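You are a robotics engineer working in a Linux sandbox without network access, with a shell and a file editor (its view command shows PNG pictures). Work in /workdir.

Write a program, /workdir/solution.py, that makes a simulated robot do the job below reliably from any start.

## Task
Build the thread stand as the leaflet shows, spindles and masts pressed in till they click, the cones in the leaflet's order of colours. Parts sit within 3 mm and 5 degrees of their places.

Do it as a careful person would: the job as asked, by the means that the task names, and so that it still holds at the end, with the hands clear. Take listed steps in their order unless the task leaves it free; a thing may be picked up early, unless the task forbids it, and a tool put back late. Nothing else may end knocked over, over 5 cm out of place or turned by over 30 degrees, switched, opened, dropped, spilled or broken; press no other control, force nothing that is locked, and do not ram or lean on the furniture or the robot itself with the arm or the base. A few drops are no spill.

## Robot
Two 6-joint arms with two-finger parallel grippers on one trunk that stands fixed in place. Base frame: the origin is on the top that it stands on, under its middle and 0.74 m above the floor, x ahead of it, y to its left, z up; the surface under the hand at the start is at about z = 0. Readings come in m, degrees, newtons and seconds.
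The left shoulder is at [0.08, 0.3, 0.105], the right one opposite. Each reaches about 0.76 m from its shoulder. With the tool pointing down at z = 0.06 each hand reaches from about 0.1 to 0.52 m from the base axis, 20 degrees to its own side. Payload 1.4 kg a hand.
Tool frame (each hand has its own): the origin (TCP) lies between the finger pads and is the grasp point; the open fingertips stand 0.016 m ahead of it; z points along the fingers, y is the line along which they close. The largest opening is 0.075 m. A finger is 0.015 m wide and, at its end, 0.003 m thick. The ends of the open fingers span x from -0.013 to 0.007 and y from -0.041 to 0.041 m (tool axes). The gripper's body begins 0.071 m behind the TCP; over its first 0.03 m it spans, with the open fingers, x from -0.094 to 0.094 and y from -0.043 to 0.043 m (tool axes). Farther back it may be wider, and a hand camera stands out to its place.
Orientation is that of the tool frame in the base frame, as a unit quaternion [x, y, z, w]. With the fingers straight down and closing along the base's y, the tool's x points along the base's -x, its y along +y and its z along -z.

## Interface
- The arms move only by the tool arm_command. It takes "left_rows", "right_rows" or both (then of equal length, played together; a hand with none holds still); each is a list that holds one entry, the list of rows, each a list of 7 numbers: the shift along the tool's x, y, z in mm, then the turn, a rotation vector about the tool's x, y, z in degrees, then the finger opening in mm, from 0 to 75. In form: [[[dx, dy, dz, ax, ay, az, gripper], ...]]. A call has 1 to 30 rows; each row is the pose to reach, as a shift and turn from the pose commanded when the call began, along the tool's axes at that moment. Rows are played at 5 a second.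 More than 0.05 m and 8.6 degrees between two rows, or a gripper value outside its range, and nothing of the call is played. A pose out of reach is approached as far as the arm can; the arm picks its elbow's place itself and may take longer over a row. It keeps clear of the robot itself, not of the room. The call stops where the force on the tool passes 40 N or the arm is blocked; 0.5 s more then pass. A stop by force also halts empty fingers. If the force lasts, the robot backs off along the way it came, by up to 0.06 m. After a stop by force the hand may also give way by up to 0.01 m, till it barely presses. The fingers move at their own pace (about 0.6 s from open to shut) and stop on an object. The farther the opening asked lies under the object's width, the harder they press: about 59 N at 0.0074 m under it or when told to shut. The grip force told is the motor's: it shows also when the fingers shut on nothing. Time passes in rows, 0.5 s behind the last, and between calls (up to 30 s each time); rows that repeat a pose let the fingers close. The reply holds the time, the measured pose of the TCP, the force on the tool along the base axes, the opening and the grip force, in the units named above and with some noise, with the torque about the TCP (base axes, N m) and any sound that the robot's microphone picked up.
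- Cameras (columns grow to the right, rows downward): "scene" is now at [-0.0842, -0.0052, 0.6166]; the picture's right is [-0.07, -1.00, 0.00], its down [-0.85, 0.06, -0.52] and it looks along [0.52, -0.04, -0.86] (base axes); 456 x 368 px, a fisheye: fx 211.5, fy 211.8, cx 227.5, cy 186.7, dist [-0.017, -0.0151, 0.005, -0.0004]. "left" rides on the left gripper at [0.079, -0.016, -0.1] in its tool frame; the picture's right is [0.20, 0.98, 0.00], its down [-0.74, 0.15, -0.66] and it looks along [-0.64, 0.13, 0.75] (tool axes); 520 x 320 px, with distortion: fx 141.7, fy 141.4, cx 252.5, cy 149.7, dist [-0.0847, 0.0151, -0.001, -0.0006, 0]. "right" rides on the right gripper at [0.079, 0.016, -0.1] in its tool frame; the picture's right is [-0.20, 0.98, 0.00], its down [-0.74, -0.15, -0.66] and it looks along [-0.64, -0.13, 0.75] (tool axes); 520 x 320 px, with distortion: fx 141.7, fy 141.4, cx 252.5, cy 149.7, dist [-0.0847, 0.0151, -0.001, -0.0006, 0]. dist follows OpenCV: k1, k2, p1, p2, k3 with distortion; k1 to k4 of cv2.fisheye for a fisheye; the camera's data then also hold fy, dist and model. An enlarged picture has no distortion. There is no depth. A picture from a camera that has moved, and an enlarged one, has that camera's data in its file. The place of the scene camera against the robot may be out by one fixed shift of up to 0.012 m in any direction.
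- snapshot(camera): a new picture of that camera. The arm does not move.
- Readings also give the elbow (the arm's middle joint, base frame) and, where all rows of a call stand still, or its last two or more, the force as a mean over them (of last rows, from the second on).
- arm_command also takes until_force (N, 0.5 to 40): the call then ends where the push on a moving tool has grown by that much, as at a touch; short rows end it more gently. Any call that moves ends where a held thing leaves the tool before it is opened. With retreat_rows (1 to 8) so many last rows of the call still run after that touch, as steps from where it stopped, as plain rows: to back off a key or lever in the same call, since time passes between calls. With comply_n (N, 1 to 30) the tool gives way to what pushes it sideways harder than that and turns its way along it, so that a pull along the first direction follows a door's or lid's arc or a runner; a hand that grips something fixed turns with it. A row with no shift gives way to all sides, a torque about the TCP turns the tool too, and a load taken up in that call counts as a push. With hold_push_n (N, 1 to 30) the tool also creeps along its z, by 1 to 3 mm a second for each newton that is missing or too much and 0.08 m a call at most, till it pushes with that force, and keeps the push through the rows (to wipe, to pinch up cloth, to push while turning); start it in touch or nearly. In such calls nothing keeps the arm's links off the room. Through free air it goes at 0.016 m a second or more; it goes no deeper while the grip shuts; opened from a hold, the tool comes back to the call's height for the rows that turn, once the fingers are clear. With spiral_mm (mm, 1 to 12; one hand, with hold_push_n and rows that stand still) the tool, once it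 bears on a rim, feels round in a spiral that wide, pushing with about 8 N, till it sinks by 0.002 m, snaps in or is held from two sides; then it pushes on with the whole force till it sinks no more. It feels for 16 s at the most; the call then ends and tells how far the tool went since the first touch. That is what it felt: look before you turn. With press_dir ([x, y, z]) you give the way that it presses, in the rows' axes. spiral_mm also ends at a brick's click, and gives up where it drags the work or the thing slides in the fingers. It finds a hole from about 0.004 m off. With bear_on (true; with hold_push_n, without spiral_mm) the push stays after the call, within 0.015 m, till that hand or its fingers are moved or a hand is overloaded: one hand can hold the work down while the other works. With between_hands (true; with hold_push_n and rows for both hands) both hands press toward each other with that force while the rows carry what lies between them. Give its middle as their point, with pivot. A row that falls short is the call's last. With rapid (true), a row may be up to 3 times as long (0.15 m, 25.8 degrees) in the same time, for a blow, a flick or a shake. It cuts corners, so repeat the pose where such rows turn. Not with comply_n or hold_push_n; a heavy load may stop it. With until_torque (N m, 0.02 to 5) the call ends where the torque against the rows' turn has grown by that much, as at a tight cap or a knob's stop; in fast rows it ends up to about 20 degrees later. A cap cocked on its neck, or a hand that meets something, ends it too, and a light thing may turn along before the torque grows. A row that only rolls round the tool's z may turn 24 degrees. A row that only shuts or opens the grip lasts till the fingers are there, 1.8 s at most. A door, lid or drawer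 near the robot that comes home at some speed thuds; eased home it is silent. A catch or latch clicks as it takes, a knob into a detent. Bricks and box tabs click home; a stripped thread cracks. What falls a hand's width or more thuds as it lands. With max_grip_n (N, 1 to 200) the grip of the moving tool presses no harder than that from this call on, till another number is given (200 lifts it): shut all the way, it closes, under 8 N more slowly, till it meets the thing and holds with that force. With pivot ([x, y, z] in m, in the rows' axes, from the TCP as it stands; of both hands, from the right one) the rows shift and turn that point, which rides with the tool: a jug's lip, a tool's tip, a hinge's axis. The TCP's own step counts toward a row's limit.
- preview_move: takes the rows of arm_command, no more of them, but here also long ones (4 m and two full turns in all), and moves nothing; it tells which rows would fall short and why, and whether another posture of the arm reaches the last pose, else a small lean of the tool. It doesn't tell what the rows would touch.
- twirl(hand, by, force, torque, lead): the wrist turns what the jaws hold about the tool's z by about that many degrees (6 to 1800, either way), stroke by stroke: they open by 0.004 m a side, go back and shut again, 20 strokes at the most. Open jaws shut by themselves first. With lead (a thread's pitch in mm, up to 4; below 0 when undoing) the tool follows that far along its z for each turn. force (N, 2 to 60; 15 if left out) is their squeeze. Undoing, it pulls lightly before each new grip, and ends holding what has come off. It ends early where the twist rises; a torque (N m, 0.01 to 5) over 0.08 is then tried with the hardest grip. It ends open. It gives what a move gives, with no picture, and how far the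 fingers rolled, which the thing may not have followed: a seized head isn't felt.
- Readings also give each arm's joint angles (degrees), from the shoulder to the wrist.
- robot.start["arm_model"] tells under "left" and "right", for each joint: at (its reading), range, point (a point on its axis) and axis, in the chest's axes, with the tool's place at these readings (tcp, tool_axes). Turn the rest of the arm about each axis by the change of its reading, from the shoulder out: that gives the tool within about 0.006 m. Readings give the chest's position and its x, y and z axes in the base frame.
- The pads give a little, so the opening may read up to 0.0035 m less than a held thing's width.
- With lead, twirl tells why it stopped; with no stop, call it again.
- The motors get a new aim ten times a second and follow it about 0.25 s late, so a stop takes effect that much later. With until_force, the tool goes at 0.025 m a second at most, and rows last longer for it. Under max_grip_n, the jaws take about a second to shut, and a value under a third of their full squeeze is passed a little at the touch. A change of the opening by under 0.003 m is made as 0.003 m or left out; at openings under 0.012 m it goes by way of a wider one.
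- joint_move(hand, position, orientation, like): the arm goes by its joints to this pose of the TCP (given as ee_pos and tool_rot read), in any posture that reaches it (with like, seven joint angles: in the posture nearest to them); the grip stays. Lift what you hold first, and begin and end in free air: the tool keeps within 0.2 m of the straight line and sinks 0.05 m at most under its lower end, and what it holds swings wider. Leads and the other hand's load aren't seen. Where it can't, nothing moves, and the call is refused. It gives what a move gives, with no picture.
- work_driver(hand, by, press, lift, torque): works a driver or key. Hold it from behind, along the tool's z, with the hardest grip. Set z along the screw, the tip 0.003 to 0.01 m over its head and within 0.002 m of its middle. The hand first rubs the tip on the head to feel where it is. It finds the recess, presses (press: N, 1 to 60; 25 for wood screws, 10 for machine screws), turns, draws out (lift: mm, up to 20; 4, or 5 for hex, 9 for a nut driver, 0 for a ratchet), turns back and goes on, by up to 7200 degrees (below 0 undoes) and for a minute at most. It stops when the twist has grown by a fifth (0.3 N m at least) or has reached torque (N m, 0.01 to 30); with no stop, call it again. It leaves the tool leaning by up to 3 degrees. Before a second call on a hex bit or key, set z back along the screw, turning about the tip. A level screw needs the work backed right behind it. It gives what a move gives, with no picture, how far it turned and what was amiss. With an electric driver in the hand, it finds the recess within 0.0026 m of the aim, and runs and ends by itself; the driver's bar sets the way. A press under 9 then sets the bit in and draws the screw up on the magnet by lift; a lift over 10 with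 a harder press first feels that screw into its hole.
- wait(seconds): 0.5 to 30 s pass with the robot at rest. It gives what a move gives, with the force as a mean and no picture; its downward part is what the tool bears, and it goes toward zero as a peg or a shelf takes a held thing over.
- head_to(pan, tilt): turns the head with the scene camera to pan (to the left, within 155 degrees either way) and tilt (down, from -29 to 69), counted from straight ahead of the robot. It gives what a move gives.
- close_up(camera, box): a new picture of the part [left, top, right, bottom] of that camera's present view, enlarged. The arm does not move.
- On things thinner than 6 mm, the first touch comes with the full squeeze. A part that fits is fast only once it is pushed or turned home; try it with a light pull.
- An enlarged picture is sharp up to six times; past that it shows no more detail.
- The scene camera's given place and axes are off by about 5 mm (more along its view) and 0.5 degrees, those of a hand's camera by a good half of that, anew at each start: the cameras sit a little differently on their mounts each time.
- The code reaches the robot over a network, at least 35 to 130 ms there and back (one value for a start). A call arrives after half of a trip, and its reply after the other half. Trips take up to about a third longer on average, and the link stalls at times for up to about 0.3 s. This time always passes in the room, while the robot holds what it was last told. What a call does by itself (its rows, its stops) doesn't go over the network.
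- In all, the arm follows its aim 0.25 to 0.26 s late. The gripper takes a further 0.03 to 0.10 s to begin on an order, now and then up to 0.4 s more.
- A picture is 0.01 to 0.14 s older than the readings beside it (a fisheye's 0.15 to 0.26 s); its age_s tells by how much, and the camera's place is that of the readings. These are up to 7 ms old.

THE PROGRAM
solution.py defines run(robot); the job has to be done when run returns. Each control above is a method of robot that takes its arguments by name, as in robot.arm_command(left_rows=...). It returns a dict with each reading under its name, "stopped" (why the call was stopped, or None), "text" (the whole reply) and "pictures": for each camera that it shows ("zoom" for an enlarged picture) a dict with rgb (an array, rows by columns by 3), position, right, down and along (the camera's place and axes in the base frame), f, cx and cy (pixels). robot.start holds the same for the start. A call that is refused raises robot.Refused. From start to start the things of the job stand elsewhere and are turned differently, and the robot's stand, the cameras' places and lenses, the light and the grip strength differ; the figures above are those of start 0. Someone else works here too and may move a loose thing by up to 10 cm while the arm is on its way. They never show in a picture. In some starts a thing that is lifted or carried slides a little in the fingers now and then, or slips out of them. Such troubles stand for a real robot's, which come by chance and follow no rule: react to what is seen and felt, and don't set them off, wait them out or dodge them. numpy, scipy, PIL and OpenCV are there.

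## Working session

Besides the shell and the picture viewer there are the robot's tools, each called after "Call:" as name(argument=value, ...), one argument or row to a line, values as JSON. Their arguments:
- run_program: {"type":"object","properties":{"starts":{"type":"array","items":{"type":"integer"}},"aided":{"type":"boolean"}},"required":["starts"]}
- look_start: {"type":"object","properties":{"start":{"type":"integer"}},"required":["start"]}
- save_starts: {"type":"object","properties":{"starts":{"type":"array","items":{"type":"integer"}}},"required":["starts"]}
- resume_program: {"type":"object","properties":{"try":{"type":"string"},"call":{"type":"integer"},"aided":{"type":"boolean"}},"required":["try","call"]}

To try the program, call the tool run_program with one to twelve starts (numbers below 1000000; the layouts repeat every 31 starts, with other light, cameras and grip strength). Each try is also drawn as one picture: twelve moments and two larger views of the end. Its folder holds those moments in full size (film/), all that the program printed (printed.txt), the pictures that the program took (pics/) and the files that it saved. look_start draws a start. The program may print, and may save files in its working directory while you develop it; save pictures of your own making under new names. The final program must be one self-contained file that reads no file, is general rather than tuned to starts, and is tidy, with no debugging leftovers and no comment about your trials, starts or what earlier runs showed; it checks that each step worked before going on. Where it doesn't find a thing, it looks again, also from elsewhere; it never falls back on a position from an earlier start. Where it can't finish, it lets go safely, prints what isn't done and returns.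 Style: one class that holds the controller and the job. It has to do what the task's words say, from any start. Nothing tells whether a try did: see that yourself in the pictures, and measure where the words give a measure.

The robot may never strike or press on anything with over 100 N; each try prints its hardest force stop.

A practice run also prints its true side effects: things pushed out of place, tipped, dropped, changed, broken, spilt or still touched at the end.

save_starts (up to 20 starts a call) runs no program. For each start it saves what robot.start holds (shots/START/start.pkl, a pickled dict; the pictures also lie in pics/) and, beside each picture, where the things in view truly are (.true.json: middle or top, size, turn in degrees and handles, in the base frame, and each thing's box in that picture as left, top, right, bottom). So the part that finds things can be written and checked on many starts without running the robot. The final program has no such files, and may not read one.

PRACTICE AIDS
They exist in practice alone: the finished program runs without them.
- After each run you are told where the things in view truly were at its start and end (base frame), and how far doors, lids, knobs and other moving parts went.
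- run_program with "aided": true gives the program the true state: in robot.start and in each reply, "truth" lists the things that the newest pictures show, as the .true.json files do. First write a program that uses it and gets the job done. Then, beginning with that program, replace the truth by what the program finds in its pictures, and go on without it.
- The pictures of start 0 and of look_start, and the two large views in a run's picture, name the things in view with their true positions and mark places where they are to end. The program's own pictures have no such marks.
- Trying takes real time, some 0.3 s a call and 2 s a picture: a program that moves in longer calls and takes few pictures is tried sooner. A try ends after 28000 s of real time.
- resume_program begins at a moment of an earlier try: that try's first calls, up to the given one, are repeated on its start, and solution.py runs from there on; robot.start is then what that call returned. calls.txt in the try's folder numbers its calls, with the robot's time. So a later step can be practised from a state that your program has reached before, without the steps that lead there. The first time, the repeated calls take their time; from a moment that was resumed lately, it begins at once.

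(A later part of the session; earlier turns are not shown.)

```bash
cd /workdir && cat src/40_shapes.py src/50_fit.py
```

```text
# ---------------------------------------------------------------- solids

class Round:
    """A cone's frustum round the z axis."""

    def __init__(self, z0, r0, z1, r1):
        self.z0, self.r0, self.z1, self.r1 = z0, r0, z1, r1
        self.corners = np.vstack([self.ring(z0, r0, 40), self.ring(z1, r1, 40)])

    @staticmethod
    def ring(z, r, n):
        a = np.arange(n) * 2 * np.pi / n
        return np.c_[r * np.cos(a), r * np.sin(a), np.full(n, z)]

    def distance(self, p):
        z = p[..., 2]
        side = np.hypot(p[..., 0], p[..., 1]) - np.interp(z, [self.z0, self.z1], [self.r0, self.r1])
        end = np.maximum(self.z0 - z, z - self.z1)
        return np.hypot(np.maximum(side, 0), np.maximum(end, 0)) + np.minimum(np.maximum(side, end), 0)

    def surface(self, step):
        t = np.linspace(0, 1, int((self.z1 - self.z0) / step) + 2)
        return np.vstack([self.ring(z, r, int(6.3 * r / step) + 3)
                          for z, r in zip(self.z0 + t * (self.z1 - self.z0), self.r0 + t * (self.r1 - self.r0))])


class Block:
    """A box, given by its spans along x, y and z. With `end` its section changes along z to those spans."""

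    def __init__(self, x, y, z, end=None):
        self.low, self.high = np.array([x, y, z], float).T
        self.corners = np.array([[a, b, c] for c, (xs, ys) in zip(z, ((x, y), end or (x, y))) for a in xs for b in ys])

    def distance(self, p):
        d = np.maximum(self.low - p, p - self.high)
        return np.sqrt((np.maximum(d, 0) ** 2).sum(-1)) + np.minimum(d.max(-1), 0)

    def surface(self, step):
        points = self.corners.reshape(2, 2, 2, 3)
        for axis in range(3):
            a, b = np.take(points, [0], axis), np.take(points, [1], axis)
            count = int(np.linalg.norm(b - a, axis=-1).max() / step) + 2
            points = np.concatenate([a + t * (b - a) for t in np.linspace(0, 1, count)], axis)
        outer = np.ones(points.shape[:3], bool)
        outer[1:-1, 1:-1, 1:-1] = False
        return points[outer]


def lathe(*profile):
    """Frusta through a profile of (height, radius) in mm."""
    return [Round(*np.array([*a, *b]) / 1000) for a, b in zip(profile, profile[1:]) if b[0] > a[0]]


class Thing:
    """Convex solids at a pose. A part's frame has its origin in the middle of its foot, and z up."""

    def __init__(self, kind, T, solids=None, colour=None):
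        self.kind, self.T = kind, T
        self.match, self.seen = 0.0, 0.0
        self.solids = SHAPES[kind] if solids is None else solids
        self.colour = colour or COLOUR_OF.get(kind)
        self.corners = np.vstack([s.corners for s in self.solids])
        self.middle = (self.corners.min(0) + self.corners.max(0)) / 2
        self.centre = apply(T, self.middle)
        self.radius = np.linalg.norm(self.corners - self.middle, axis=1).max()
        self.height = self.corners[:, 2].max()

    def at(self, T):
        return Thing(self.kind, T, self.solids, self.colour)

    @property
    def outline(self):
        return apply(self.T, self.corners)

    @property
    def lean(self):
        return angle_between(self.T[:3, 2], UP)

    def distance(self, P):
        p = (P - self.T[:3, 3]) @ self.T[:3, :3]
        return np.min([s.distance(p) for s in self.solids], axis=0)

    def surface(self, step):
        return np.vstack([s.surface(step) for s in self.solids])


SHAPES = {
    'spindle': lathe((0, 1.2), (3, 3), (98, 3), (101, 1.2)),
    'mast': lathe((0, 2), (3, 4), (18, 4), (18, 5.5), (150, 5.5), (150, 2.7), (164, 2.7), (168, 1)),
    'holder': lathe((0, 20.6), (4, 20.6), (4, 14), (50, 8.3)),
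    'cone': lathe((0, 16.5), (8, 16), (8, 22), (86, 15.7), (86, 6.5), (95, 5.7)),
    'bar': [Block((-0.011, 0.011), (-0.168, 0.168), (0, 0.012))],
    'base': [Block((-0.066, BASE_BACK), (-BASE_HALF, BASE_HALF), (MAT_Z - BASE_Z, 0))],
    'rack': [Block((-0.149, 0.149), (-0.03, 0.03), (0, 0.032))],
}
COLOUR_OF = {'spindle': 'steel', 'mast': 'steel', 'holder': 'black', 'bar': 'navy', 'rack': 'wood'}


def hand_solids(hand, width):
    """The gripper in its tool frame: two fingers of three pieces each, then the body and the camera."""
    solids = []
    for s in (1, -1):
        def section(back, thickness):
            return (-back, 0.005), tuple(sorted([s * width / 2, s * (width / 2 + thickness)]))
        solids += [Block(*section(0.049, 0.010), (-0.02, 0.016), section(0.010, 0.003)),
                   Block(*section(0.090, 0.028), (-0.05, -0.02), section(0.049, 0.010)),
                   Block(*section(0.090, 0.028), (-0.071, -0.05))]
    lens = -0.017 * SIDE[hand]
    return solids + [Block((-0.094, 0.008), (-0.048, 0.048), (-0.092, -0.071)),
                     Block((-0.076, -0.012), (-0.032, 0.032), (-0.19, -0.092)),
                     Block((-0.015, 0.075), (-0.007 + min(lens, 0), 0.007 + max(lens, 0)), (-0.125, -0.102)),
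                     Block((0.069, 0.103), (lens - 0.015, lens + 0.015), (-0.122, -0.088))]


def link(a, b, radius):
    """A rod from point a to point b."""
    length = np.linalg.norm(b - a)
    return Thing('robot', pose(a, swing(UP, b - a)), [Round(-radius / 2, radius, length + radius / 2, radius)])


def arm_links(hand, q):
    points = arm_chain(hand, q)[1]
    foot = Thing('robot', pose(points[0] * [1, 1, 0]), [Block((-0.045, 0.045), (-0.11, 0.11), (0, 0.012)),
                                                        Round(0, 0.06, 0.13, 0.06)])
    elbow = points[2] + 0.03 * unit(points[2] - points[1])
    return [foot, link(points[1], elbow, 0.068), link(points[2], points[3], 0.06), link(points[3], points[4], 0.045)]


HEAD_POST = [Thing('robot', np.eye(4), [Round(0, 0.058, 0.05, 0.05)]), link(np.zeros(3), np.array([-0.09, 0, 0.4]), 0.028)]


# ---------------------------------------------------------------- fitting solids to pictures

THREADS = ('red', 'yellow', 'blue', 'white', 'green')


def above(x, limit, width):
    return np.clip(0.5 + (x - limit) / (2 * width), 0, 1)


def likeness(view, colour):
    """For each pixel, how well it agrees with a colour (0 to 1)."""
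    if colour not in view.maps:
        n = np.log((cv2.GaussianBlur(view.rgb.astype(np.float32), (0, 0), 1.0) + 3) / (np.float32(view.white) + 3))
        a, b, light = n[..., 0] - n[..., 1], n[..., 2] - n[..., 1], n.max(-1)
        tests = {'red': [(a + b, 0.25, 0.1), (a, 0.3, 0.08)],
                 'yellow': [(-a - b, 0.22, 0.08), (a, 0.04, 0.05), (-b, 0.38, 0.08)],
                 'green': [(-a, -0.02, 0.05), (-b, 0.2, 0.08)],
                 'blue': [(a + b, 0.27, 0.06), (b, 0.3, 0.08)],
                 'navy': [(-a - b, -0.33, 0.05), (b - a, 0.22, 0.08)],
                 'white': [(a - b, -0.2, 0.05), (b - a, -0.15, 0.05), (-abs(a + b), -0.15, 0.05), (light, -1.0, 0.1)],
                 'black': [(a - b, -0.22, 0.06), (b - a, -0.17, 0.06), (-abs(a + b), -0.2, 0.06), (-light, 0.85, 0.2)],
                 'wood': [(a, 0.195, 0.025), (-b, 0.2, 0.04), (b, -0.55, 0.05)]}
        view.maps[colour] = np.min([above(*test) for test in tests[colour]], axis=0).astype(np.float32)
    return view.maps[colour]


def silhouette(view, things, grow=0.0):
    mask = np.zeros((view.h, view.w), np.uint8)
    for thing in things:
        for solid in thing.solids:
            p = apply(inverse(view.T) @ thing.T, solid.corners)
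            if p[:, 2].max() > 0.02:
                uv = p[:, :2] / np.maximum(p[:, 2:], 0.01) * view.f + view.c
                hull = cv2.convexHull(np.round(uv * 4).astype(np.int32))
                cv2.fillConvexPoly(mask, hull, 1, shift=2)
    return cv2.dilate(mask, disc(grow)) if grow else mask


def hidden(view, thing, others):
    """The pixels where the robot or other things may stand before this one."""
    toward = (view.eye - thing.centre) * [1, 1, 0]
    before = [o for o in others if o.kind in SHAPES and o.kind not in ('base', 'rack')
              and (o.centre - thing.centre) @ toward > 0.005 * np.linalg.norm(toward)]
    return silhouette(view, view.cover + before, 0.0012 / max(view.pixel_size(thing.centre), 1e-4))


def painted(thing):
    """The solids that have the thing's colour: a cone's card tube has not."""
    return thing.solids[1:2] if thing.kind == 'cone' else thing.solids


def contour(view, thing, count):
    """Points on the thing's outline in the picture: places in the room, pixels, outward normals."""
    starts, ends, normals = [], [], []
    for solid in painted(thing):
        P = apply(thing.T, solid.corners)
        uv = view.project(P)
        ring = cv2.convexHull(uv.astype(np.float32), returnPoints=False).ravel()
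        side = uv[np.roll(ring, -1)] - uv[ring]
        starts.append(P[ring])
        ends.append(P[np.roll(ring, -1)])
        normals.append(np.c_[side[:, 1], -side[:, 0]])
    starts, ends, normals = np.vstack(starts), np.vstack(ends), np.vstack(normals)
    lengths = np.linalg.norm(normals, axis=1) + 1e-9
    share = np.r_[0, np.cumsum(lengths)]
    at = np.interp((np.arange(count) + 0.5) / count * share[-1], share, np.arange(len(share)))
    k = np.minimum(at.astype(int), len(lengths) - 1)
    P, normals = starts[k] + (at - k)[:, None] * (ends[k] - starts[k]), normals[k] / lengths[k, None]
    uv = view.project(P)
    outer = sample(silhouette(view, [thing]), (uv + 2.2 * normals)[None])[0] < 0.3
    return P[outer], uv[outer], normals[outer]


def evidence(view, thing, uv, normals, step, half, mask):
    """For each outline point and each step along its normal, how much it looks like the thing's edge."""
    offsets = np.arange(-half - 5, half + 6) * step
    along = np.array([-2, -1, 0, 1, 2])[:, None, None, None] * np.c_[-normals[:, 1], normals[:, 0]][:, None]
    width = max(1.0, 0.0007 / view.pixel_size(thing.centre))
    at = uv[:, None] + offsets[:, None] * normals[:, None] + along * width
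    image = cv2.GaussianBlur(view.rgb.astype(np.float32), (0, 0), max(0.6, 0.6 * step))
    rgb = sample(image, at).mean(0)
    change = np.linalg.norm(np.gradient(rgb, axis=1), axis=-1) / min(step, 1.0)
    level = ndimage.uniform_filter1d(rgb.mean(-1), 7, axis=1) + 25
    table = change / (ndimage.maximum_filter1d(change, 7, axis=1) + 0.035 * level)
    if thing.colour != 'steel':
        own = ndimage.uniform_filter1d(sample(likeness(view, thing.colour), at).mean(0), 5, axis=1)
        inside, outside = np.roll(own, 3, axis=1), np.roll(own, -3, axis=1)
        table = 0.55 * table * inside * (1 - 0.6 * outside) + 0.55 * (inside - outside)
    blind = (sample(mask, at[2]) > 0.2) | (at[2] < 1).any(-1) | (at[2] > [view.w - 2, view.h - 2]).any(-1)
    blind = ndimage.maximum_filter1d(blind, 3, axis=1)
    return table[:, 5:-5], ~blind[:, 5:-5]


def motions(shift, turns, axes=np.eye(3), about=None, centre=None):
    """Rows of small motions: shifts (m) along and turns (degrees) round the axes, for `fit`."""
    rows = np.zeros((6, 6))
    rows[:3, :3], rows[3:, 3:] = (axes * shift).T, (axes * np.radians(turns)).T
    if about is not None:
        rows[3:, :3] = np.cross(rows[3:, 3:], centre - about)
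    return rows[abs(rows).sum(1) > 0]


def fit(thing, views, spread, others=(), levels=3):
    """The thing where its outline lies best in the views. `spread` holds the motions of its middle that are
    likely, one deviation each. The result's `match` tells how well it fits, `seen` how much of it shows."""
    random = np.random.default_rng(0)
    masks = [hidden(view, thing, others) for view in views]
    middle = thing.T @ pose(thing.middle)
    x, half = np.zeros(len(spread)), 36

    def moved(x):
        return thing.at(nudged(middle, x @ spread) @ pose(-thing.middle))

    for width in (1.0, 0.3, 0.1)[:levels]:
        now, tables, slopes, shown, weights = moved(x), [], [], [], []
        for view, mask in zip(views, masks):
            P, uv, normals = contour(view, now, 150)
            moves = spread[:, None, :3] + np.cross(spread[:, None, 3:], P - now.centre)
            slope = ((view.project(P + 0.05 * moves) - uv) * normals).sum(-1) / 0.05
            step = max(0.5, 3 * width * np.linalg.norm(slope, axis=0).max(initial=0) / half)
            table, visible = evidence(view, now, uv, normals, step, half, mask)
            for other in others:
                if other.kind in ('base', 'rack') and thing.colour == 'steel':
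                    visible[other.distance(P) < 0] = False
            if visible[:, half].sum() < 6:
                continue
            sector = (np.arctan2(normals[:, 1], normals[:, 0]) / np.pi * 5 + 5).astype(int)
            weight = np.bincount(sector)[sector] ** -0.4
            tables.append(np.where(visible, table, 0.25 if thing.colour == 'steel' else 0.3))
            slopes.append(slope / step)
            shown.append(visible)
            weights.append(weight / weight.sum())
        if not tables:
            return now
        table, slope, weight = np.vstack(tables), np.hstack(slopes), np.concatenate(weights)
        table[:, [0, -1]] = 0
        rows = np.arange(len(table)) * table.shape[1]
        pool = np.zeros((1, len(x)))
        for size in 1.3 * width * 0.55 ** np.arange(8):
            steps = random.normal(size=(900, len(x))) * size * (random.random((900, len(x))) < 0.7)
            pool = np.vstack([pool, pool[random.integers(len(pool), size=900)] + steps])
            at = np.clip(pool @ slope + half, 0, 2 * half - 1e-3)
            cell, flat = at.astype(int), table.ravel()
            values = flat[rows + cell] * (cell + 1 - at) + flat[rows + cell + 1] * (at - cell)
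            order = np.argsort(((x + pool) ** 2).sum(1) / 2 - 60 * values @ weight)
            pool = pool[order[:24]]
        visible = np.vstack(shown)[np.arange(len(table)), np.round(at[order[0]]).astype(int)] * weight
        x = x + pool[0]
    now = moved(x)
    now.match, now.seen = values[order[0]] @ visible / (visible.sum() + 0.05), visible.sum() / len(views)
    return now
```

```bash
cd /workdir && cat src/55_find.py src/60_plan.py
```

```text
# ---------------------------------------------------------------- finding things

# The workplace, in the frame of the base as it is found: the mat, the leaflet behind it, and the room that
# the neighbours' work takes beside it.
MAT = Block((-0.17, 0.385), (-0.35, 0.365), (-BASE_Z, MAT_Z - BASE_Z))
OWN_AREA = Block((-0.34, 0.385), (-0.385, 0.57), (-BASE_Z, -BASE_Z))
LEAFLET = Block((-0.003, 0), (-0.216, 0.216), (0, 0.305))
LEAFLET_PLACE = pose([0.173, 0, MAT_Z - BASE_Z], turn([0, 1, 0], 33))
NEIGHBOURS = [(pose([0.06, -0.396, -BASE_Z], turn([0, 1, 0], 33)), Block((0, 0.1), (-0.5, 0), (0, 0.31))),
              (np.eye(4), Block((-0.22, 0.3), (-0.9, -0.4), (-BASE_Z, 0.04))),
              (np.eye(4), Block((-0.4, 0), (0.61, 1.1), (-BASE_Z, 0.1))),
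              (np.eye(4), Block((0, 0.4), (0.61, 1.1), (-BASE_Z, 0.26)))]
BAR_REST = [Block((-0.146, -0.098), (y - 0.008, y + 0.008), (MAT_Z - BASE_Z, -0.012)) for y in (-0.1, 0.1)] + [
    Block((-0.129, -0.115), (-0.1, 0.1), (MAT_Z - BASE_Z, -0.02))]
RACK_SOCKETS = [(kind, np.array([0.042 * k, 0, 0.014])) for k, kind in zip(range(-3, 4), ['spindle'] * 5 + ['mast'] * 2)]
LEAFLET_CONES = np.array([[[0, y - 0.0142 * k, z - 0.0021 * k] for k in range(5)]
                          for y, z in ((-0.125, 0.212), (-0.0225, 0.074))])
LYING = {'cone': 94.6, 'holder': 105.0, 'spindle': 90.0, 'mast': 90.0}


def base_guesses(view):
    """Poses at which a pale face of the base's size may lie, the likeliest first."""
    step, xs, ys = 0.004, np.arange(0.0, 0.8, 0.004), np.arange(-0.7, 0.7, 0.004)
    light = np.log(view.sample(grid(xs, ys, BASE_Z))[..., 2] + 20)
    near = grid(*[np.arange(-0.22, 0.221, step)] * 2, BASE_Z - 0.01)
    guesses = []
    for yaw in range(-40, 41, 8):
        gaps = SHAPES['base'][0].distance(apply(inverse(pose([0, 0, BASE_Z], turn(UP, yaw))), near))
        inside, around = gaps < -0.002, (gaps > 0.004) & (gaps < 0.03)
        score = cv2.filter2D(light, -1, np.float32(inside / inside.sum() - around / around.sum()))
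        for i, j in np.argwhere((score == ndimage.maximum_filter(score, 25)) & (score > 0.05)):
            guesses.append((score[i, j], pose([xs[i], ys[j], BASE_Z], turn(UP, yaw))))
    chosen = []
    for _, T in sorted(guesses, key=lambda g: -g[0]):
        if all(gap(T, other)[0] > 0.04 for other in chosen):
            chosen.append(T)
    return chosen[:4]


def level_frame(T):
    """The nearest pose at which the base lies flat on the mat."""
    return pose([*T[:2, 3], BASE_Z], turn(UP, heading(T[:3, 0])))


def white_of(view, frame):
    """The colour in which this camera shows the base's top."""
    P = apply(frame, grid(np.linspace(-0.058, 0.04, 15), np.linspace(-0.16, 0.16, 33)))
    rgb = view.sample(P)[view.shows(P)]
    light = rgb[:, 2]
    low, high = np.percentile(light, [60, 90])
    return np.median(rgb[(light >= low) & (light <= high)], axis=0)


def patches(view, colour, size, area, known):
    """Points in the room at which patches of a colour show, the strongest first."""
    ground = view.at_height(np.stack(np.meshgrid(np.arange(view.w), np.arange(view.h)), -1), 0.02)
    ahead = (ground - view.eye) @ view.T[:3, 2] > 0
    own = likeness(view, colour) * (ahead & (area.distance(ground) < 0.025))
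    own = own * (1 - silhouette(view, view.cover + known, 2))
    pixels = size / view.pixel_size(ground[view.h // 2, view.w // 2])
    strength = cv2.GaussianBlur(own.astype(np.float32), (0, 0), float(np.clip(pixels, 1, 20)))
    peaks = np.argwhere((strength == ndimage.maximum_filter(strength, int(np.clip(3 * pixels, 3, 60)))) & (strength > 0.15))
    return [ground[i, j] for i, j in sorted(peaks, key=lambda p: -strength[p[0], p[1]])]


def resting_turns(kind, yaw):
    if kind in LYING:
        return [np.eye(3)] + [turn(UP, yaw + k) @ turn([0, 1, 0], LYING[kind]) for k in range(0, 360, 45)]
    if kind == 'bar':
        return [turn(UP, yaw + 90) @ turn([0, 1, 0], roll) for roll in (0, 90, 180, 270)]
    return [turn(UP, wrap(yaw, 180))]


def resting_spread(thing, shift):
    """How a thing at rest may lie otherwise than thought."""
    if thing.kind == 'bar':
        along = thing.T[:3, 1]
        return motions([shift, 2 * shift, 0.006], [4, 3, 2], np.array([unit(cross(along, UP)), along, UP]).T)
    if thing.kind == 'rack':
        return motions([2.5 * shift, shift, 0], [0, 0, 2], thing.T[:3, :3])
    if thing.lean > 45:
        return motions([shift, shift, 0.002], [1.5, 1.5, 1500 * shift])
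    if thing.colour == 'steel':
        return motions([0.001, 0.001, 0.0004], [3, 3, 0], about=thing.T[:3, 3], centre=thing.centre)
    return motions([shift, shift, 0.0015], [4, 4, 0] if thing.kind == 'holder' else [1, 1, 0])


def coverage(view, thing, others):
    """The share of the thing's visible outline area that has its colour, and that area in pixels."""
    body = silhouette(view, [Thing(thing.kind, thing.T, painted(thing))]) > hidden(view, thing, others)
    return (likeness(view, thing.colour)[body].mean() if body.any() else 0.0), body.sum()


def eyelet_share(view, bar):
    """How well the bar's white eyelets show where this pose has them; middling if they face away."""
    if unit(view.eye - bar.centre) @ bar.T[:3, 2] < 0.15:
        return 0.4
    rings = np.vstack([Round.ring(bar.height, 0.004, 12) + hole for hole in SPINDLE_HOLES])
    return 1 - view.sample(apply(bar.T, rings)[None], likeness(view, 'navy')).mean()


def identify(part, view, point, others, floor):
    """The part at rest where it best explains the patch of its colour near `point`; None if it doesn't."""
    alike = [o for o in others if o.colour == part.colour or o.kind == 'base' and part.colour in ('white', 'navy')]
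    own = (likeness(view, part.colour) > 0.5) & (silhouette(view, view.cover + alike, 2) == 0)
    own = cv2.morphologyEx(own.astype(np.uint8), cv2.MORPH_OPEN, disc(0.0015 / view.pixel_size(point)))
    ground = view.at_height(np.argwhere(own)[:, ::-1], point[2])
    for reach in (1.2, 1.2, 1.1, 1.1, 1.1, 1.1):
        near = ground[np.linalg.norm(ground - point, axis=1) < reach * part.radius]
        if len(near) < 20:
            return None
        point = near.mean(0)
    yaw = heading(np.linalg.eigh(np.cov(near[:, :2].T))[1][:, -1])
    best = (0, None)
    for R in resting_turns(part.kind, yaw):
        height = floor(point) - ((part.corners - part.middle) @ R.T)[:, 2].min() + (0.006 if part.kind == 'bar' else 0)
        centre = view.at_height(view.project(point), height)
        guess = part.at(pose(centre - R @ part.middle, R))
        found = fit(guess, [view], resting_spread(guess, 0.009), others, 2)
        share, area = coverage(view, found, others)
        score = found.match * (share - 0.4) * area ** 0.5 * (1.15 if found.lean < 45 else 1)
        if part.kind == 'bar':
            score *= 0.3 + eyelet_share(view, found)
        if score > best[0] and share > 0.6 and found.match > 0.38 and found.seen > 0.15:
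            best = (score, found)
    return best[1]




def colour_order(view, leaflet):
    """The cones' colours from left to right in the leaflet's fourth step and in its finished stand, or None."""
    shifts = np.array([[0, y, z] for y, z in product(np.arange(-0.008, 0.0081, 0.001), repeat=2)])
    patch = np.array([[0, y, z] for y, z in product((-0.002, 0, 0.002), (-0.004, -0.002, 0, 0.002, 0.004))])
    P = apply(leaflet, LEAFLET_CONES[:, None, :, None] + shifts[:, None, None] + patch)
    votes = np.stack([view.sample(P, likeness(view, colour)).mean(-1) for colour in THREADS], -1)
    votes[..., THREADS.index('white')] *= 0.5
    orders = np.array(list(permutations(range(5))))
    scores = votes[:, :, np.arange(5), orders].sum(-1).max(1).sum(0)
    second, best = np.argsort(scores)[-2:]
    return [THREADS[k] for k in orders[best]] if scores[best] > max(4.0, scores[second] + 0.4) else None


# ---------------------------------------------------------------- planning

GRIP_HEIGHTS = {'spindle': (0.066, 0.082), 'mast': (0.115, 0.135), 'holder': (0.034, 0.042), 'cone': (0.066, 0.076)}
FRICTION = np.array([0.2, 0.5, 0.5, 0.35, 0.4, 0.4])
STIFFNESS = np.array([80.0, 80.0, 80.0, 10.0, 10.0, 10.0])
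NEVER = 60.0


@lru_cache(maxsize=None)
def hand_points(hand, millimetres):
    solids = hand_solids(hand, millimetres / 1000)
    return np.vstack([s.surface(0.007 if k in (0, 3) else 0.014) for k, s in enumerate(solids)])


def clearances(P, obstacles, enough=0.03):
    """For each set of points in P, its least distance from the obstacles. The ground may come nearer."""
    gaps = np.full(P.shape[:2], enough)
    low, high = P.min((0, 1)), P.max((0, 1))
    for thing in obstacles:
        if np.linalg.norm(thing.centre - np.clip(thing.centre, low, high)) < thing.radius + enough:
            corners = thing.outline
            near = ((P > corners.min(0) - enough) & (P < corners.max(0) + enough)).all(-1)
            gaps[near] = np.minimum(gaps[near], thing.distance(P[near]) + (0.008 if thing.kind == 'ground' else 0))
    return gaps.min(1)


def room_along(hand, joints, points, obstacles):
    """The room that the arm and the points on its tool have at each of these postures."""
    chains = [arm_chain(hand, q) for q in joints]
    bones = np.array([np.vstack([np.linspace(p[2], p[3], 6), p[4]]) for _, p, _ in chains])
    return np.minimum(clearances(np.array([apply(T, points) for T, _, _ in chains]), obstacles),
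                      clearances(bones, obstacles, 0.08) - 0.05)


class Grip:
    """A way to hold a part: the tool's pose in the part's frame, the width between the pads, and its cost."""

    def __init__(self, T, width, cost=0.0):
        self.T, self.width, self.cost = T, width, cost
        self.camera_below = T[2, 0] < 0.05


@lru_cache(maxsize=None)
def grips(kind):
    part, found = Thing(kind, np.eye(4)), []
    if kind == 'bar':
        for roll, width in ((0, 0.022), (90, 0.012), (270, 0.012)):
            for lean, depth, along in product(range(-40, 41, 5), (0.005, 0.010), (0, 0.029, -0.029)):
                T = pose(part.middle + [0, along, 0], turn([0, 1, 0], roll) @ tool_axes(90, lean)) @ pose([0, 0, -depth])
                found.append(Grip(T, width, (lean / 30) ** 2 + 50 * depth + 40 * abs(along) + (3 if roll else 0)))
    else:
        for (rank, height), lean, depth in product(enumerate(GRIP_HEIGHTS[kind]), range(-70, 71, 5), (0, 0.011)):
            if depth == 0 or (kind != 'cone' and abs(lean) > 25):
                T = pose([0, 0, height], tool_axes(0, lean)) @ pose([0, 0, -depth])
                width = 2 * next(np.interp(height - 0.01, [s.z0, s.z1], [s.r0, s.r1])
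                                 for s in part.solids if s.z1 > height - 0.01)
                found.append(Grip(T, width, ((abs(lean) - 10) / 20) ** 2 + 0.5 * rank + 150 * depth + (lean < 0)))
    body = np.vstack([s.surface(0.01) for hand in SIDE for s in hand_solids(hand, 0)[6:]])
    return sorted((g for g in found if part.distance(apply(g.T, body)).min() > 0.008), key=lambda g: g.cost)


def pushing(hand, q, point, force):
    """The joint command under which the soft arm, standing at q, pushes `point` of its tool down."""
    T, points, axes = arm_chain(hand, q)
    return q + np.degrees(joint_twists(points, axes, apply(T, point))[2] * -force / STIFFNESS)


def posture_cost(arm, T, push=None):
    q = joints_for(arm.hand, T)
    if q is None:
        return NEVER
    q = q - np.degrees(arm.x[:6])
    extremes = np.array([q] if push is None else [q, pushing(arm.hand, q, push, 25)])
    margin = min((extremes - JOINT_LOW).min(), (JOINT_HIGH - extremes).min(), (q[2] - 26) / 2)
    return NEVER if margin < 2.5 else max(0, (9 - margin) / 4) ** 2 + (q[4] / 50) ** 2 + (q[5] / 70) ** 2


class Way:
    """A pose of the tool at its work, the straight way `free` by which the open hand comes or leaves, and
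    the straight way `carry` by which it brings or lifts the part."""

    def __init__(self, T, free, carry, opening, cost):
        self.T, self.free, self.carry, self.opening, self.cost = T, free, carry, opening, cost


def best_way(arm, part, grip, carry, obstacles, bound=NEVER, eye=None, press=False):
    """The cheapest way to have the part, where it is, in this grip. `eye` is to see the part's foot."""
    options, foot = [], inverse(grip.T)[:3, 3]
    for spin in range(0, 360, 180 if part.kind == 'bar' else 10):
        T = part.T @ pose([0, 0, 0], turn(UP, spin)) @ grip.T
        slant = (T[2, 1] / 0.2) ** 2 if part.lean > 45 else 0
        if T[2, 2] > 0.2 or slant > 3:
            continue
        cost = posture_cost(arm, T, foot if press else None)
        cost = max(cost, posture_cost(arm, shifted(T, carry))) if cost < bound else cost
        for extra, free in ((0, -0.075 * T[:3, 2]), (0.2, 0.07 * UP)) if cost < bound else ():
            options.append((max(cost, posture_cost(arm, shifted(T, free))) + slant + extra, T, free))
    best = None
    for cost, T, free in sorted(options, key=lambda option: option[0]):
        if cost >= bound:
            break
        if eye is not None:
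            P = apply(shifted(T, 0.7 * carry), hand_points(arm.hand, 20)) - part.T[:3, 3] - 0.7 * carry
            aside = np.linalg.norm(np.cross(P, unit(eye - part.T[:3, 3])), axis=1).min()
            cost += 2 * np.clip((0.025 - aside) / 0.02, 0, 1)
        steps = [t * free for t in (0, 0.15, 0.3, 0.5, 0.75, 1)] + [t * carry for t in (0.3, 0.65, 1)]
        joints = [joints_for(arm.hand, shifted(T, step), clamp=True) for step in steps]
        for extra, spare in ((0, 0.024), (0.4, 0.015), (1.5, 0.009)):
            if cost + extra >= bound:
                break
            opening = min(grip.width + spare, 0.075)
            room = room_along(arm.hand, joints, hand_points(arm.hand, round(opening * 1000)), obstacles).min()
            total = cost + extra + max(0, (0.013 - room) / 0.004) ** 2 + max(0, -room / 0.001)
            if total < bound:
                best, bound = Way(T, free, carry, opening, total), total
            if room > 0.013 or room < -0.015:
                break
    return best


def raised(hand, T, height):
    """Joints for the tool this much higher, leaning outward as far as it must to reach."""
    outward = cross(unit((T[:3, 3] - arm_foot(hand)) * [1, 1, 0]), UP)
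    poses = [pose(T[:3, 3] + height * UP, turn(outward, lean) @ T[:3, :3]) for lean in range(0, 61, 5)]
    best = max(poses, key=lambda P: min(reach_margin(hand, P), 6))
    return np.clip(joints_for(hand, best, clamp=True), JOINT_LOW + 2, JOINT_HIGH - 2)


def through(hand, postures):
    """Postures in short steps from the first through the others."""
    path = [postures[0]]
    for a, b in zip(postures, postures[1:]):
        distance, angle = gap(arm_chain(hand, a)[0], arm_chain(hand, b)[0])
        count = int(max(distance / 0.025, angle / 6, abs(b - a).max() / 5)) + 1
        path += list(np.linspace(a, b, count + 1)[1:])
    return path


def route(hand, start, goal, points, obstacles):
    """Postures from one tool pose to another that keep clear of the obstacles, or as clear as can be."""
    a, b = (joints_for(hand, T, clamp=True) for T in (start, goal))
    heights = (0, 0.03, 0.07, 0.12, 0.18)
    vias = [[raised(hand, T, h) for T, h in ((start, i), (goal, j)) if h]
            for i, j in sorted(product(heights, heights), key=sum)]
    random = np.random.default_rng(0)
    for _ in range(60):
        ends = vias[random.integers(len(heights) ** 2)]
        middle = raised(hand, arm_chain(hand, (a + b) / 2 + random.normal(size=6) * 18)[0], random.uniform(0, 0.2))
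        vias.append(ends[:1] + [middle] + ends[1:])
    best = (np.inf, None)
    for via in vias:
        path = through(hand, [a, *via, b])
        room, gone = room_along(hand, path, points, obstacles), np.arange(len(path))
        wanted = np.minimum(0.028, np.minimum(room[0] + 0.004 * gone, room[-1] + 0.004 * gone[::-1]))
        lack = (wanted - room).max()
        if lack < best[0]:
            best = (lack, path)
        if lack < 0.003:
            break
    return best[1]
```

Call:
run_program(
  starts=[10,2],
  aided=true,
)

```text
start 10: the program ran to its end; ended at 548 s after 416 calls; force stops 0; side effects: none; picture: runs/009_start10/film.png
truly, at the start (base frame, m): stand base middle [0.358, -0.1, 0.018], turned -90.0 degrees; cone holder middle [0.48, 0.046, 0.031], turned 0.0 degrees; machine cone middle [0.128, 0.161, 0.019], turned 90.0 degrees; cone holder middle [0.47, -0.216, 0.031], turned 34.0 degrees; machine cone middle [0.423, 0.222, 0.054], turned -117.0 degrees; cone holder middle [0.478, -0.066, 0.031], turned -17.0 degrees; machine cone middle [0.226, 0.132, 0.054], turned 166.0 degrees; cone holder middle [0.445, -0.416, 0.031], turned 179.0 degrees; machine cone middle [0.335, 0.135, 0.054], turned 150.0 degrees; cone holder middle [0.57, -0.373, 0.031], turned 95.0 degrees; machine cone middle [0.501, 0.166, 0.054], turned -113.0 degrees; guide bar middle [0.245, -0.1, 0.024], turned -90.0 degrees; spindle middle [0.244, -0.35, 0.071], turned 0.0 degrees; spindle middle [0.286, -0.35, 0.071], turned 0.0 degrees; spindle middle [0.328, -0.35, 0.071], turned 0.0 degrees; spindle middle [0.37, -0.35, 0.071], turned 0.0 degrees
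truly, at the end (base frame, m): stand base middle [0.358, -0.1, 0.018], turned -90.0 degrees; cone holder middle [0.367, -0.042, 0.055], turned -10.0 degrees; machine cone middle [0.128, 0.161, 0.019], turned 90.0 degrees; cone holder middle [0.368, -0.1, 0.055], turned 23.0 degrees; machine cone middle [0.423, 0.222, 0.054], turned -117.0 degrees; cone holder middle [0.368, 0.016, 0.055], turned -35.0 degrees; machine cone middle [0.226, 0.132, 0.054], turned 166.0 degrees; cone holder middle [0.368, -0.159, 0.055], turned -143.0 degrees; machine cone middle [0.335, 0.135, 0.054], turned 150.0 degrees; cone holder middle [0.368, -0.216, 0.055], turned 54.0 degrees; machine cone middle [0.501, 0.166, 0.054], turned -113.0 degrees; guide bar middle [0.245, -0.1, 0.024], turned -90.0 degrees; mast middle [0.448, -0.344, 0.104], turned 0.0 degrees; mast middle [0.496, -0.35, 0.104], turned 0.0 degrees; knurled nut middle [0.255, -0.65, 0.085], turned -90.0 degrees; cracked drive wheel middle [0.255, -0.65, 0.069], turned 0.0 degrees
^^^
  File "solution.py", line 1229, in follow
    self.play(arm, commands + commands[-1:])
    ~~~~~~~~~^^^^^^^^^^^^^^^^^^^^^^^^^^^^^^^
  File "solution.py", line 1709, in g
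    try: r=f(s,*a,**k)
           ~^^^^^^^^^^
  File "solution.py", line 1219, in play
    raise Hitch(f"the {arm.hand} arm stopped: {reply['stopped'] or 'out of reach'}")
<run_path>.Hitch: the left arm stopped: out of reach

start 2: the program ran to its end; ended at 306 s after 277 calls; force stops 0; side effects: stand holder3 is still touched; picture: runs/009_start2/film.png
truly, at the start (base frame, m): stand base middle [0.35, -0.106, 0.018], turned -90.0 degrees; cone holder middle [0.468, 0.103, 0.031], turned -18.0 degrees; machine cone middle [0.477, 0.202, 0.054], turned -5.0 degrees; cone holder middle [0.474, 0.038, 0.031], turned -167.0 degrees; machine cone middle [0.235, 0.21, 0.054], turned -122.0 degrees; cone holder middle [0.471, -0.105, 0.031], turned 0.0 degrees; machine cone middle [0.197, 0.133, 0.054], turned -8.0 degrees; cone holder middle [0.47, -0.032, 0.031], turned 174.0 degrees; machine cone middle [0.314, 0.124, 0.054], turned -95.0 degrees; cone holder middle [0.414, -0.446, 0.031], turned -75.0 degrees; machine cone middle [0.381, 0.189, 0.054], turned 112.0 degrees; guide bar middle [0.203, -0.078, 0.017], turned 112.0 degrees; spindle middle [0.236, -0.357, 0.071], turned 0.0 degrees; spindle middle [0.278, -0.357, 0.071], turned 0.0 degrees; spindle middle [0.32, -0.356, 0.071], turned 0.0 degrees; spindle middle [0.362, -0.356, 0.071], turned 0.0 degrees
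truly, at the end (base frame, m): stand base middle [0.35, -0.106, 0.018], turned -90.0 degrees; cone holder middle [0.468, 0.102, 0.031], turned -18.0 degrees; machine cone middle [0.477, 0.202, 0.054], turned -5.0 degrees; cone holder middle [0.474, 0.038, 0.031], turned -167.0 degrees; machine cone middle [0.235, 0.21, 0.054], turned -122.0 degrees; cone holder middle [0.471, -0.106, 0.031], turned 0.0 degrees; machine cone middle [0.197, 0.133, 0.054], turned -8.0 degrees; cone holder middle [0.359, 0.009, 0.15], turned 155.0 degrees; machine cone middle [0.314, 0.124, 0.054], turned -95.0 degrees; machine cone middle [0.381, 0.189, 0.054], turned 112.0 degrees; guide bar middle [0.202, -0.078, 0.017], turned 112.0 degrees; spindle middle [0.358, 0.01, 0.065], turned 40.0 degrees; spindle middle [0.359, -0.048, 0.065], turned 30.0 degrees; spindle middle [0.359, -0.106, 0.065], turned 30.0 degrees; spindle middle [0.359, -0.164, 0.065], turned 18.0 degrees; thread stand board middle [0.456, -0.106, 0.003], turned -90.0 degrees

  File "solution.py", line 1648, in fill
    self.put(arm, slot, grip)
    ~~~~~~~~^^^^^^^^^^^^^^^^^
  File "solution.py", line 1615, in put
    self.aim(arm, slot, way, slot.entry + 0.004)
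    ~~~~~~~~^^^^^^^^^^^^^^^^^^^^^^^^^^^^^^^^^^^^
  File "solution.py", line 1580, in aim
    raise Hitch(f'{slot} is not to be seen in the fingers')
<run_path>.Hitch: holder 1 is not to be seen in the fingers
```

```bash
cd /workdir && wc runs/009_start10/log.txt && head -120 runs/009_start10/log.txt | cut -c1-220
```

```text
  361  5309 26190 runs/009_start10/log.txt
   2   travel right p[ 355.4 -352.1  425. ] hd -10 tilt 78 err [-1.1  1.2  0.4] 0.1s
   3 mount right [ 1.  -0.4 -2.3]
   4   travel right p[   8.4 -667.3  288.7] hd -98 tilt 33 err [ 2.  -1.   0.2] 0.1s
   6   travel left p[355.4 352.1 425. ] hd 10 tilt 78 err [-1.3  2.  -0.8] 0.1s
   7 mount left [-3.   0.5  3.4]
   8   travel left p[  8.4 667.3 288.7] hd 98 tilt 33 err [ 0.6 -0.3  1.5] 0.1s
  13 base [367.4 -96.3  30. ] -0.4440148894416163
  14 colours ['red', 'yellow', 'blue', 'white', 'green']
  16 found rack wood [ 366.3 -345.8   22. ] lean 0 match 0.61 seen 0.98 
  17    fit spindle steel d [ 0.4  0.2 -0. ] [0.4 0.4 0. ] match 0.74 seen 0.70 nv 1 c [ 241.1 -345.1   70.5] lean 0.6 TRUE err [-0.9  0.2 -0.5] tilt 0
  18    fit spindle steel d [0.3 0.3 0. ] [0.5 0.6 0. ] match 0.70 seen 0.70 nv 1 c [ 283.1 -345.4   70.5] lean 0.8 TRUE err [-0.8  0.3 -0.5] tilt 0
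  19    fit spindle steel d [0.2 0.1 0. ] [0.5 0.6 0. ] match 0.66 seen 0.70 nv 1 c [ 325.1 -345.8   70.5] lean 0.7 TRUE err [-0.9  0.2 -0.5] tilt 0
  20    fit spindle steel d [0.3 0.2 0.1] [0.6 0.5 0. ] match 0.76 seen 0.71 nv 1 c [ 367.1 -346.2   70.6] lean 0.8 TRUE err [-0.9  0.1 -0.4] tilt 0
  21    fit spindle steel d [ 0.  -0.1  0. ] [0.4 0.7 0. ] match 0.69 seen 0.69 nv 1 c [ 409.  -346.5   70.5] lean 0.8 TRUE none
  22    fit mast steel d [-0.7 -0.4  0.2] [-4.3 -0.9  0. ] match 0.62 seen 0.76 nv 1 c [ 448.3 -340.5  103.9] lean 4.4 
  23    fit mast steel d [ 0.1 -0.1 -0. ] [ 0.2  0.4 -0. ] match 0.67 seen 0.81 nv 1 c [ 493.1 -347.1  104. ] lean 0.5 
  25 found bar navy [246.8 -95.   20.5] lean 1 match 0.66 seen 1.00 TRUE err [ 1.9  0.4 -3.5] tilt 0
  30 found holder black [481.4  48.7  30.8] lean 1 match 0.62 seen 1.00 TRUE err [ 0.4 -0.1 -0.2] tilt 0
  30 found holder black [ 468.9 -213.5   30.6] lean 0 match 0.60 seen 1.00 TRUE err [-0.  -0.4 -0.4] tilt 0
  30 found holder black [479.  -63.5  30. ] lean 0 match 0.59 seen 1.00 TRUE err [ 0.9 -0.3 -1. ] tilt 0
  30 found holder black [ 567.7 -372.    31.1] lean 3 match 0.58 seen 0.66 TRUE err [-0.  -1.1  0.1] tilt 0
  30 found holder black [ 442.2 -413.4   30.9] lean 0 match 0.52 seen 0.90 TRUE err [-0.2 -0.4 -0.1] tilt 0
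  31 found cone red [129.2 166.9  19.2] lean 95 match 0.63 seen 0.96 TRUE err [-0.7  0.4  0.2] tilt 95
  32 found cone yellow [424.  224.5  54.6] lean 1 match 0.62 seen 1.00 TRUE err [-1.3 -0.7  0.6] tilt 0
  33 found cone blue [227.4 136.7  53.3] lean 1 match 0.61 seen 1.00 TRUE err [-0.3 -0.  -0.7] tilt 0
  34 found cone white [336.6 138.8  53.6] lean 0 match 0.58 seen 1.00 TRUE err [-0.1 -0.1 -0.4] tilt 0
  35 found cone green [502.1 168.4  54.2] lean 1 match 0.63 seen 1.00 TRUE err [-0.9 -0.2  0.2] tilt 0
  36   travel right p[ 367.  -146.3  270. ] hd 27 tilt 35 err [ 2.3 -0.9 -0.8] 0.1s
  37   reg True [-3.  -4.1 -6.8] 2
  38   travel right p[367.6 -66.3 220. ] hd 12 tilt 40 err [-0.4 -1.2 -0.1] 0.1s
  39   reg True [ 1.6 -0.  -1. ] 2
  40   travel right p[ 416.6 -196.7  220. ] hd 36 tilt 25 err [-0.2  0.5  0.4] 0.1s
  41   reg True [1.  1.  1.9] 2
  42   travel right p[367.4 -96.3 190. ] hd 34 tilt 25 err [ 0.1 -1.6 -2. ] 0.1s
  43   reg True [ 0.8 -0.2  0.5] 1
  45   travel right p[   8.4 -667.3  288.7] hd -98 tilt 33 err [-0.  -1.8 -2.2] 0.2s
  47   travel left p[367.8 -46.3 270. ] hd -48 tilt 40 err [-0.5  1.6 -1.1] 0.2s
  48   reg True [-2.6 -1.2 -3.1] 1
  49   travel left p[ 367.2 -126.3  220. ] hd -31 tilt 45 err [-0.8  0.5  1.2] 0.1s
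  50   reg False [0. 0. 0.] 1
  51   travel left p[418.2   3.3 220. ] hd -57 tilt 30 err [-0.3 -1.  -3.8] 0.1s
  52   reg True [1.6 0.9 0.3] 1
  53   travel left p[367.4 -96.3 190. ] hd -52 tilt 35 err [ 1.7  1.7 -4.6] 0.1s
  54   reg False [0. 0. 0.] 1
  56   travel left p[  8.4 667.3 288.7] hd 98 tilt 33 err [-1.  -0.5  0.2] 0.4s
  56 === FILL spindle 1 steel
  58 plan spindle [ 241.1 -345.1   70.5] 0.2s cost 0.3 right grip [ 0.  0. 66.] | take 0.1 p[ 241.2 -345.2   86. ] hd 1 tilt 15 open 30 | put 0.1 p[368.3  19.7  77. ] hd 40 tilt 15
  59   travel right p[ 222.3 -345.6  158.6] hd 1 tilt 15 err [-1.4 -0.5  1.3] 0.1s
  60   reg True [ 2.7  3.1 -1.9] 6
  62    fit spindle steel d [0. 0. 0.] [0. 0. 0.] match 0.71 seen 0.21 nv 2 c [ 241.1 -345.1   70.5] lean 0.6 TRUE err [-0.9  0.2 -0.5] tilt 0
  63   glide [ 227.1 -345.5  140.4] err [-0.7 -0.2  1.5] F [1.  0.2 1.9] w 29.6
  64   glide [ 241.2 -345.2   86. ] err [-0.7  0.7  0.1] F [-0.1 -0.5  1.5] w 29.6
  64   settle 0 [ 0.7 -0.7 -0.1]
  65   fingers 4.6
  66   glide [ 240.7 -345.   125.3] err [-0.7  0.2 -1.3] F [-1.1  0.4 -2.1] w 4.6
  67   travel right p[367.7  19.1 113.3] hd 40 tilt 15 err [-1.6 -0.9 -0.2] 0.3s
  69   reg True [ 0.7 -0.  -1.1] 1
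  71    fit spindle steel d [ 1.5  1.4 -1.7] [ 0.6 -0.4 -0. ] match 0.75 seen 0.47 nv 2 c [368.6  19.6  95.5] lean 0.7 TRUE err [-1.2 -0.  -0.5] tilt 0
  72   glide [366.6  18.4 101.1] err [-1.1 -0.5 -2.7] F [-1.6 -2.6 -0.5] w 4.6
  73   reg True [ 0.5 -0.6 -0.2] 5
  75    fit spindle steel d [ 0.4  0.2 -0.7] [-0.  0. -0.] match 0.73 seen 0.47 nv 2 c [368.1  18.8  81. ] lean 0.2 TRUE err [-0.7  0.1 -1. ] tilt 0
  77   settle 2 [-0.3  0.2  1.8]
  78   reg True [-0.2 -0.2 -0.4] 5
  80    fit spindle steel d [0. 0. 0.] [0. 0. 0.] match 0.75 seen 0.46 nv 2 c [368.3  19.1  82.3] lean 0.1 TRUE err [-0.5 -0.5 -0.7] tilt 0
  81   glide [366.2  18.2  88.8] err [-0.1 -0.1  1.4] F [2.6 2.  2.7] w 4.6
  82    press [-0.3 -0.8 10.4] F [1.  1.1 3.7] w 4.6
  83    press [-0.2 -1.7  4.4] F [-0.8  0.   5.3] w 4.6
  84    TEXT ['heard: snap'] None
  84    press [-1.1 -1.5 -0.4] F [ 0.8  0.1 10. ] w 4.6
  85    press [ 0.2 -1.1  1. ] F [-2.2 -2.7  0.5] w 4.6
  86   fingers 29.6
  87   glide [351.9   5.6 152.5] err [ 0.1  0.4 -2. ] F [-1.6 -1.8 -2.6] w 29.6
  89   travel right p[   8.4 -667.3  288.7] hd -98 tilt 33 err [0.6 0.3 0.4] 0.2s
  89 === FILL spindle 2 steel
  91 plan spindle [ 283.1 -345.4   70.5] 0.2s cost 0.3 right grip [ 0.  0. 66.] | take 0.1 p[ 283.3 -345.6   86. ] hd 1 tilt 19 open 30 | put 0.0 p[367.8 -38.3  77. ] hd 30 tilt 20
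  92   travel right p[ 258.3 -346.1  156.8] hd 1 tilt 19 err [-1.5 -0.8  0.1] 0.1s
  93   reg True [-0.8 -0.3 -0.1] 2
  95    fit spindle steel d [-0.  0. -0.] [-0.1 -0.1 -0. ] match 0.70 seen 0.25 nv 2 c [ 283.  -345.3   70.5] lean 0.7 TRUE err [-0.9  0.4 -0.5] tilt 0
  96   glide [ 264.5 -345.8  139.1] err [-1.6  0.9  0.6] F [-0.8  0.6  0.4] w 29.6
  97   glide [ 283.2 -345.5   86. ] err [-0.4 -0.1  0.1] F [-0.3 -1.   0.9] w 29.6
  97   settle 0 [ 0.4  0.1 -0.1]
  98   fingers 4.9
  99   glide [ 283.1 -346.3  125.6] err [-0.3  0.1 -1.7] F [-1.1  0.3 -2.1] w 4.9
 100   travel right p[367.5 -38.6 113.6] hd 30 tilt 20 err [-1.5  1.7 -1.2] 0.2s
 102   reg True [0.2 0.3 0.5] 0
 104    fit spindle steel d [0.9 0.7 0.9] [ 0.4 -0.3  0. ] match 0.72 seen 0.46 nv 2 c [367.2 -35.9  98.6] lean 0.4 TRUE err [-1.2  0.4 -0.4] tilt 0
 105   glide [366.9 -38.9  98.7] err [-1.8 -0.6 -2.3] F [ 0.2 -0.3  0.1] w 4.9
 106   reg True [-0.3  0.4  0. ] 1
 108    fit spindle steel d [ 0.1  0.  -0.1] [ 0.  0. -0.] match 0.71 seen 0.47 nv 2 c [365.9 -38.5  82.2] lean 0.2 TRUE err [-1.4 -0.2  0.2] tilt 0
 112   settle 4 [ 0.   0.1 -0.3]
 113   reg True [ 0.2 -0.1 -0.1] 2
 115    fit spindle steel d [ 0.4  0.2 -0.5] [ 0.3 -0.6 -0.1] match 0.70 seen 0.46 nv 2 c [367.7 -38.5  84.2] lean 0.9 TRUE err [-0.6 -0.1 -0.8] tilt 0
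 116   glide [367.  -38.8  86.3] err [0.9 1.4 7.3] F [ 0.  -0.6  3.7] w 4.9
 117   glide [367.  -38.8 107.3] err [-0.5 -1.3 -1.1] F [-2.5 -0.9 -0.9] w 4.9
 119   reg True [ 0.1  0.1 -0.1] 0
 121    fit spindle steel d [0.1 0.  0.8] [ 0.  -0.1  0.1] match 0.73 seen 0.47 nv 2 c [367.5 -39.4  92.1] lean 0.2 TRUE err [-1.8 -0.1 -0.9] tilt 1
 122   glide [367.1 -38.7  98.5] err [-0.4  0.3  0. ] F [0.4 0.4 1.1] w 4.9
 123   reg True [ 0.  -0.4  0.1] 2
 124    fit spindle steel d [ 0.1  0.1 -0.5] [ 0.1 -0.1 -0. ] match 0.69 seen 0.48 nv 1 c [367.6 -38.6  84.1] lean 0.3 TRUE err [-1.7 -0.3 -0.9] tilt 1
 125   glide [367.1 -38.7  86. ] err [-0.3  0.1  2.2] F [ 0.7 -0.4  3.4] w 4.9
 126    press [-0.9 -0.1 11.3] F [ 0.4 -0.8  2.9] w 4.9
 127    press [-1.6 -0.4  6.6] F [0.  0.1 5. ] w 4.9
 128    press [-1.8 -0.9  4.2] F [ 1.6  1.2 11.6] w 4.9
 129    TEXT ['heard: snap'] None
 129    press [-3.4 -1.6 -0.7] F [-0.1 -0.5 11. ] w 4.9
 130    press [-1.3 -0.1  1.5] F [1.4 0.5 3.7] w 4.9
 131   fingers 29.9
 132   glide [344.1 -51.1 147.9] err [-0.2 -0.6 -2. ] F [ 0.  -0.7 -1. ] w 29.9
 134   travel right p[   8.4 -667.3  288.7] hd -98 tilt 33 err [ 0.4 -2.8 -6. ] 0.3s
 134 === FILL spindle 3 steel
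 136 plan spindle [ 325.1 -345.8   70.5] 0.2s cost 0.3 right grip [ 0.  0. 66.] | take 0.1 p[ 325.2 -346.    86. ] hd 1 tilt 19 open 30 | put 0.0 p[367.4 -96.4  77. ] hd 30 tilt 20
 137   travel right p[ 300.3 -346.4  156.7] hd 1 tilt 19 err [-1.9 -1.8  0.1] 0.1s
 138   reg True [-0.9 -0.2  0. ] 3
 140    fit spindle steel d [0. 0. 0.] [0. 0. 0.] match 0.65 seen 0.25 nv 2 c [ 325.1 -345.8   70.5] lean 0.7 TRUE err [-0.9  0.2 -0.5] tilt 0
 141   glide [ 306.5 -346.3  139.1] err [-1.  -1.  -0.7] F [-0.2  0.1  0.1] w 29.9
 142   glide [ 325.2 -346.    86. ] err [-0.6  0.4 -0.3] F [ 0.2 -0.3  0.6] w 29.9
 142   settle 0 [ 0.6 -0.4  0.3]
 143   fingers 4.9
 144   glide [ 325.  -346.2  125.3] err [-1.1  0.4 -2.3] F [ 0.2  0.6 -1.4] w 4.9
 145   travel right p[366.8 -96.7 113.3] hd 30 tilt 20 err [ 0.1 -0.1  2.1] 0.1s
```

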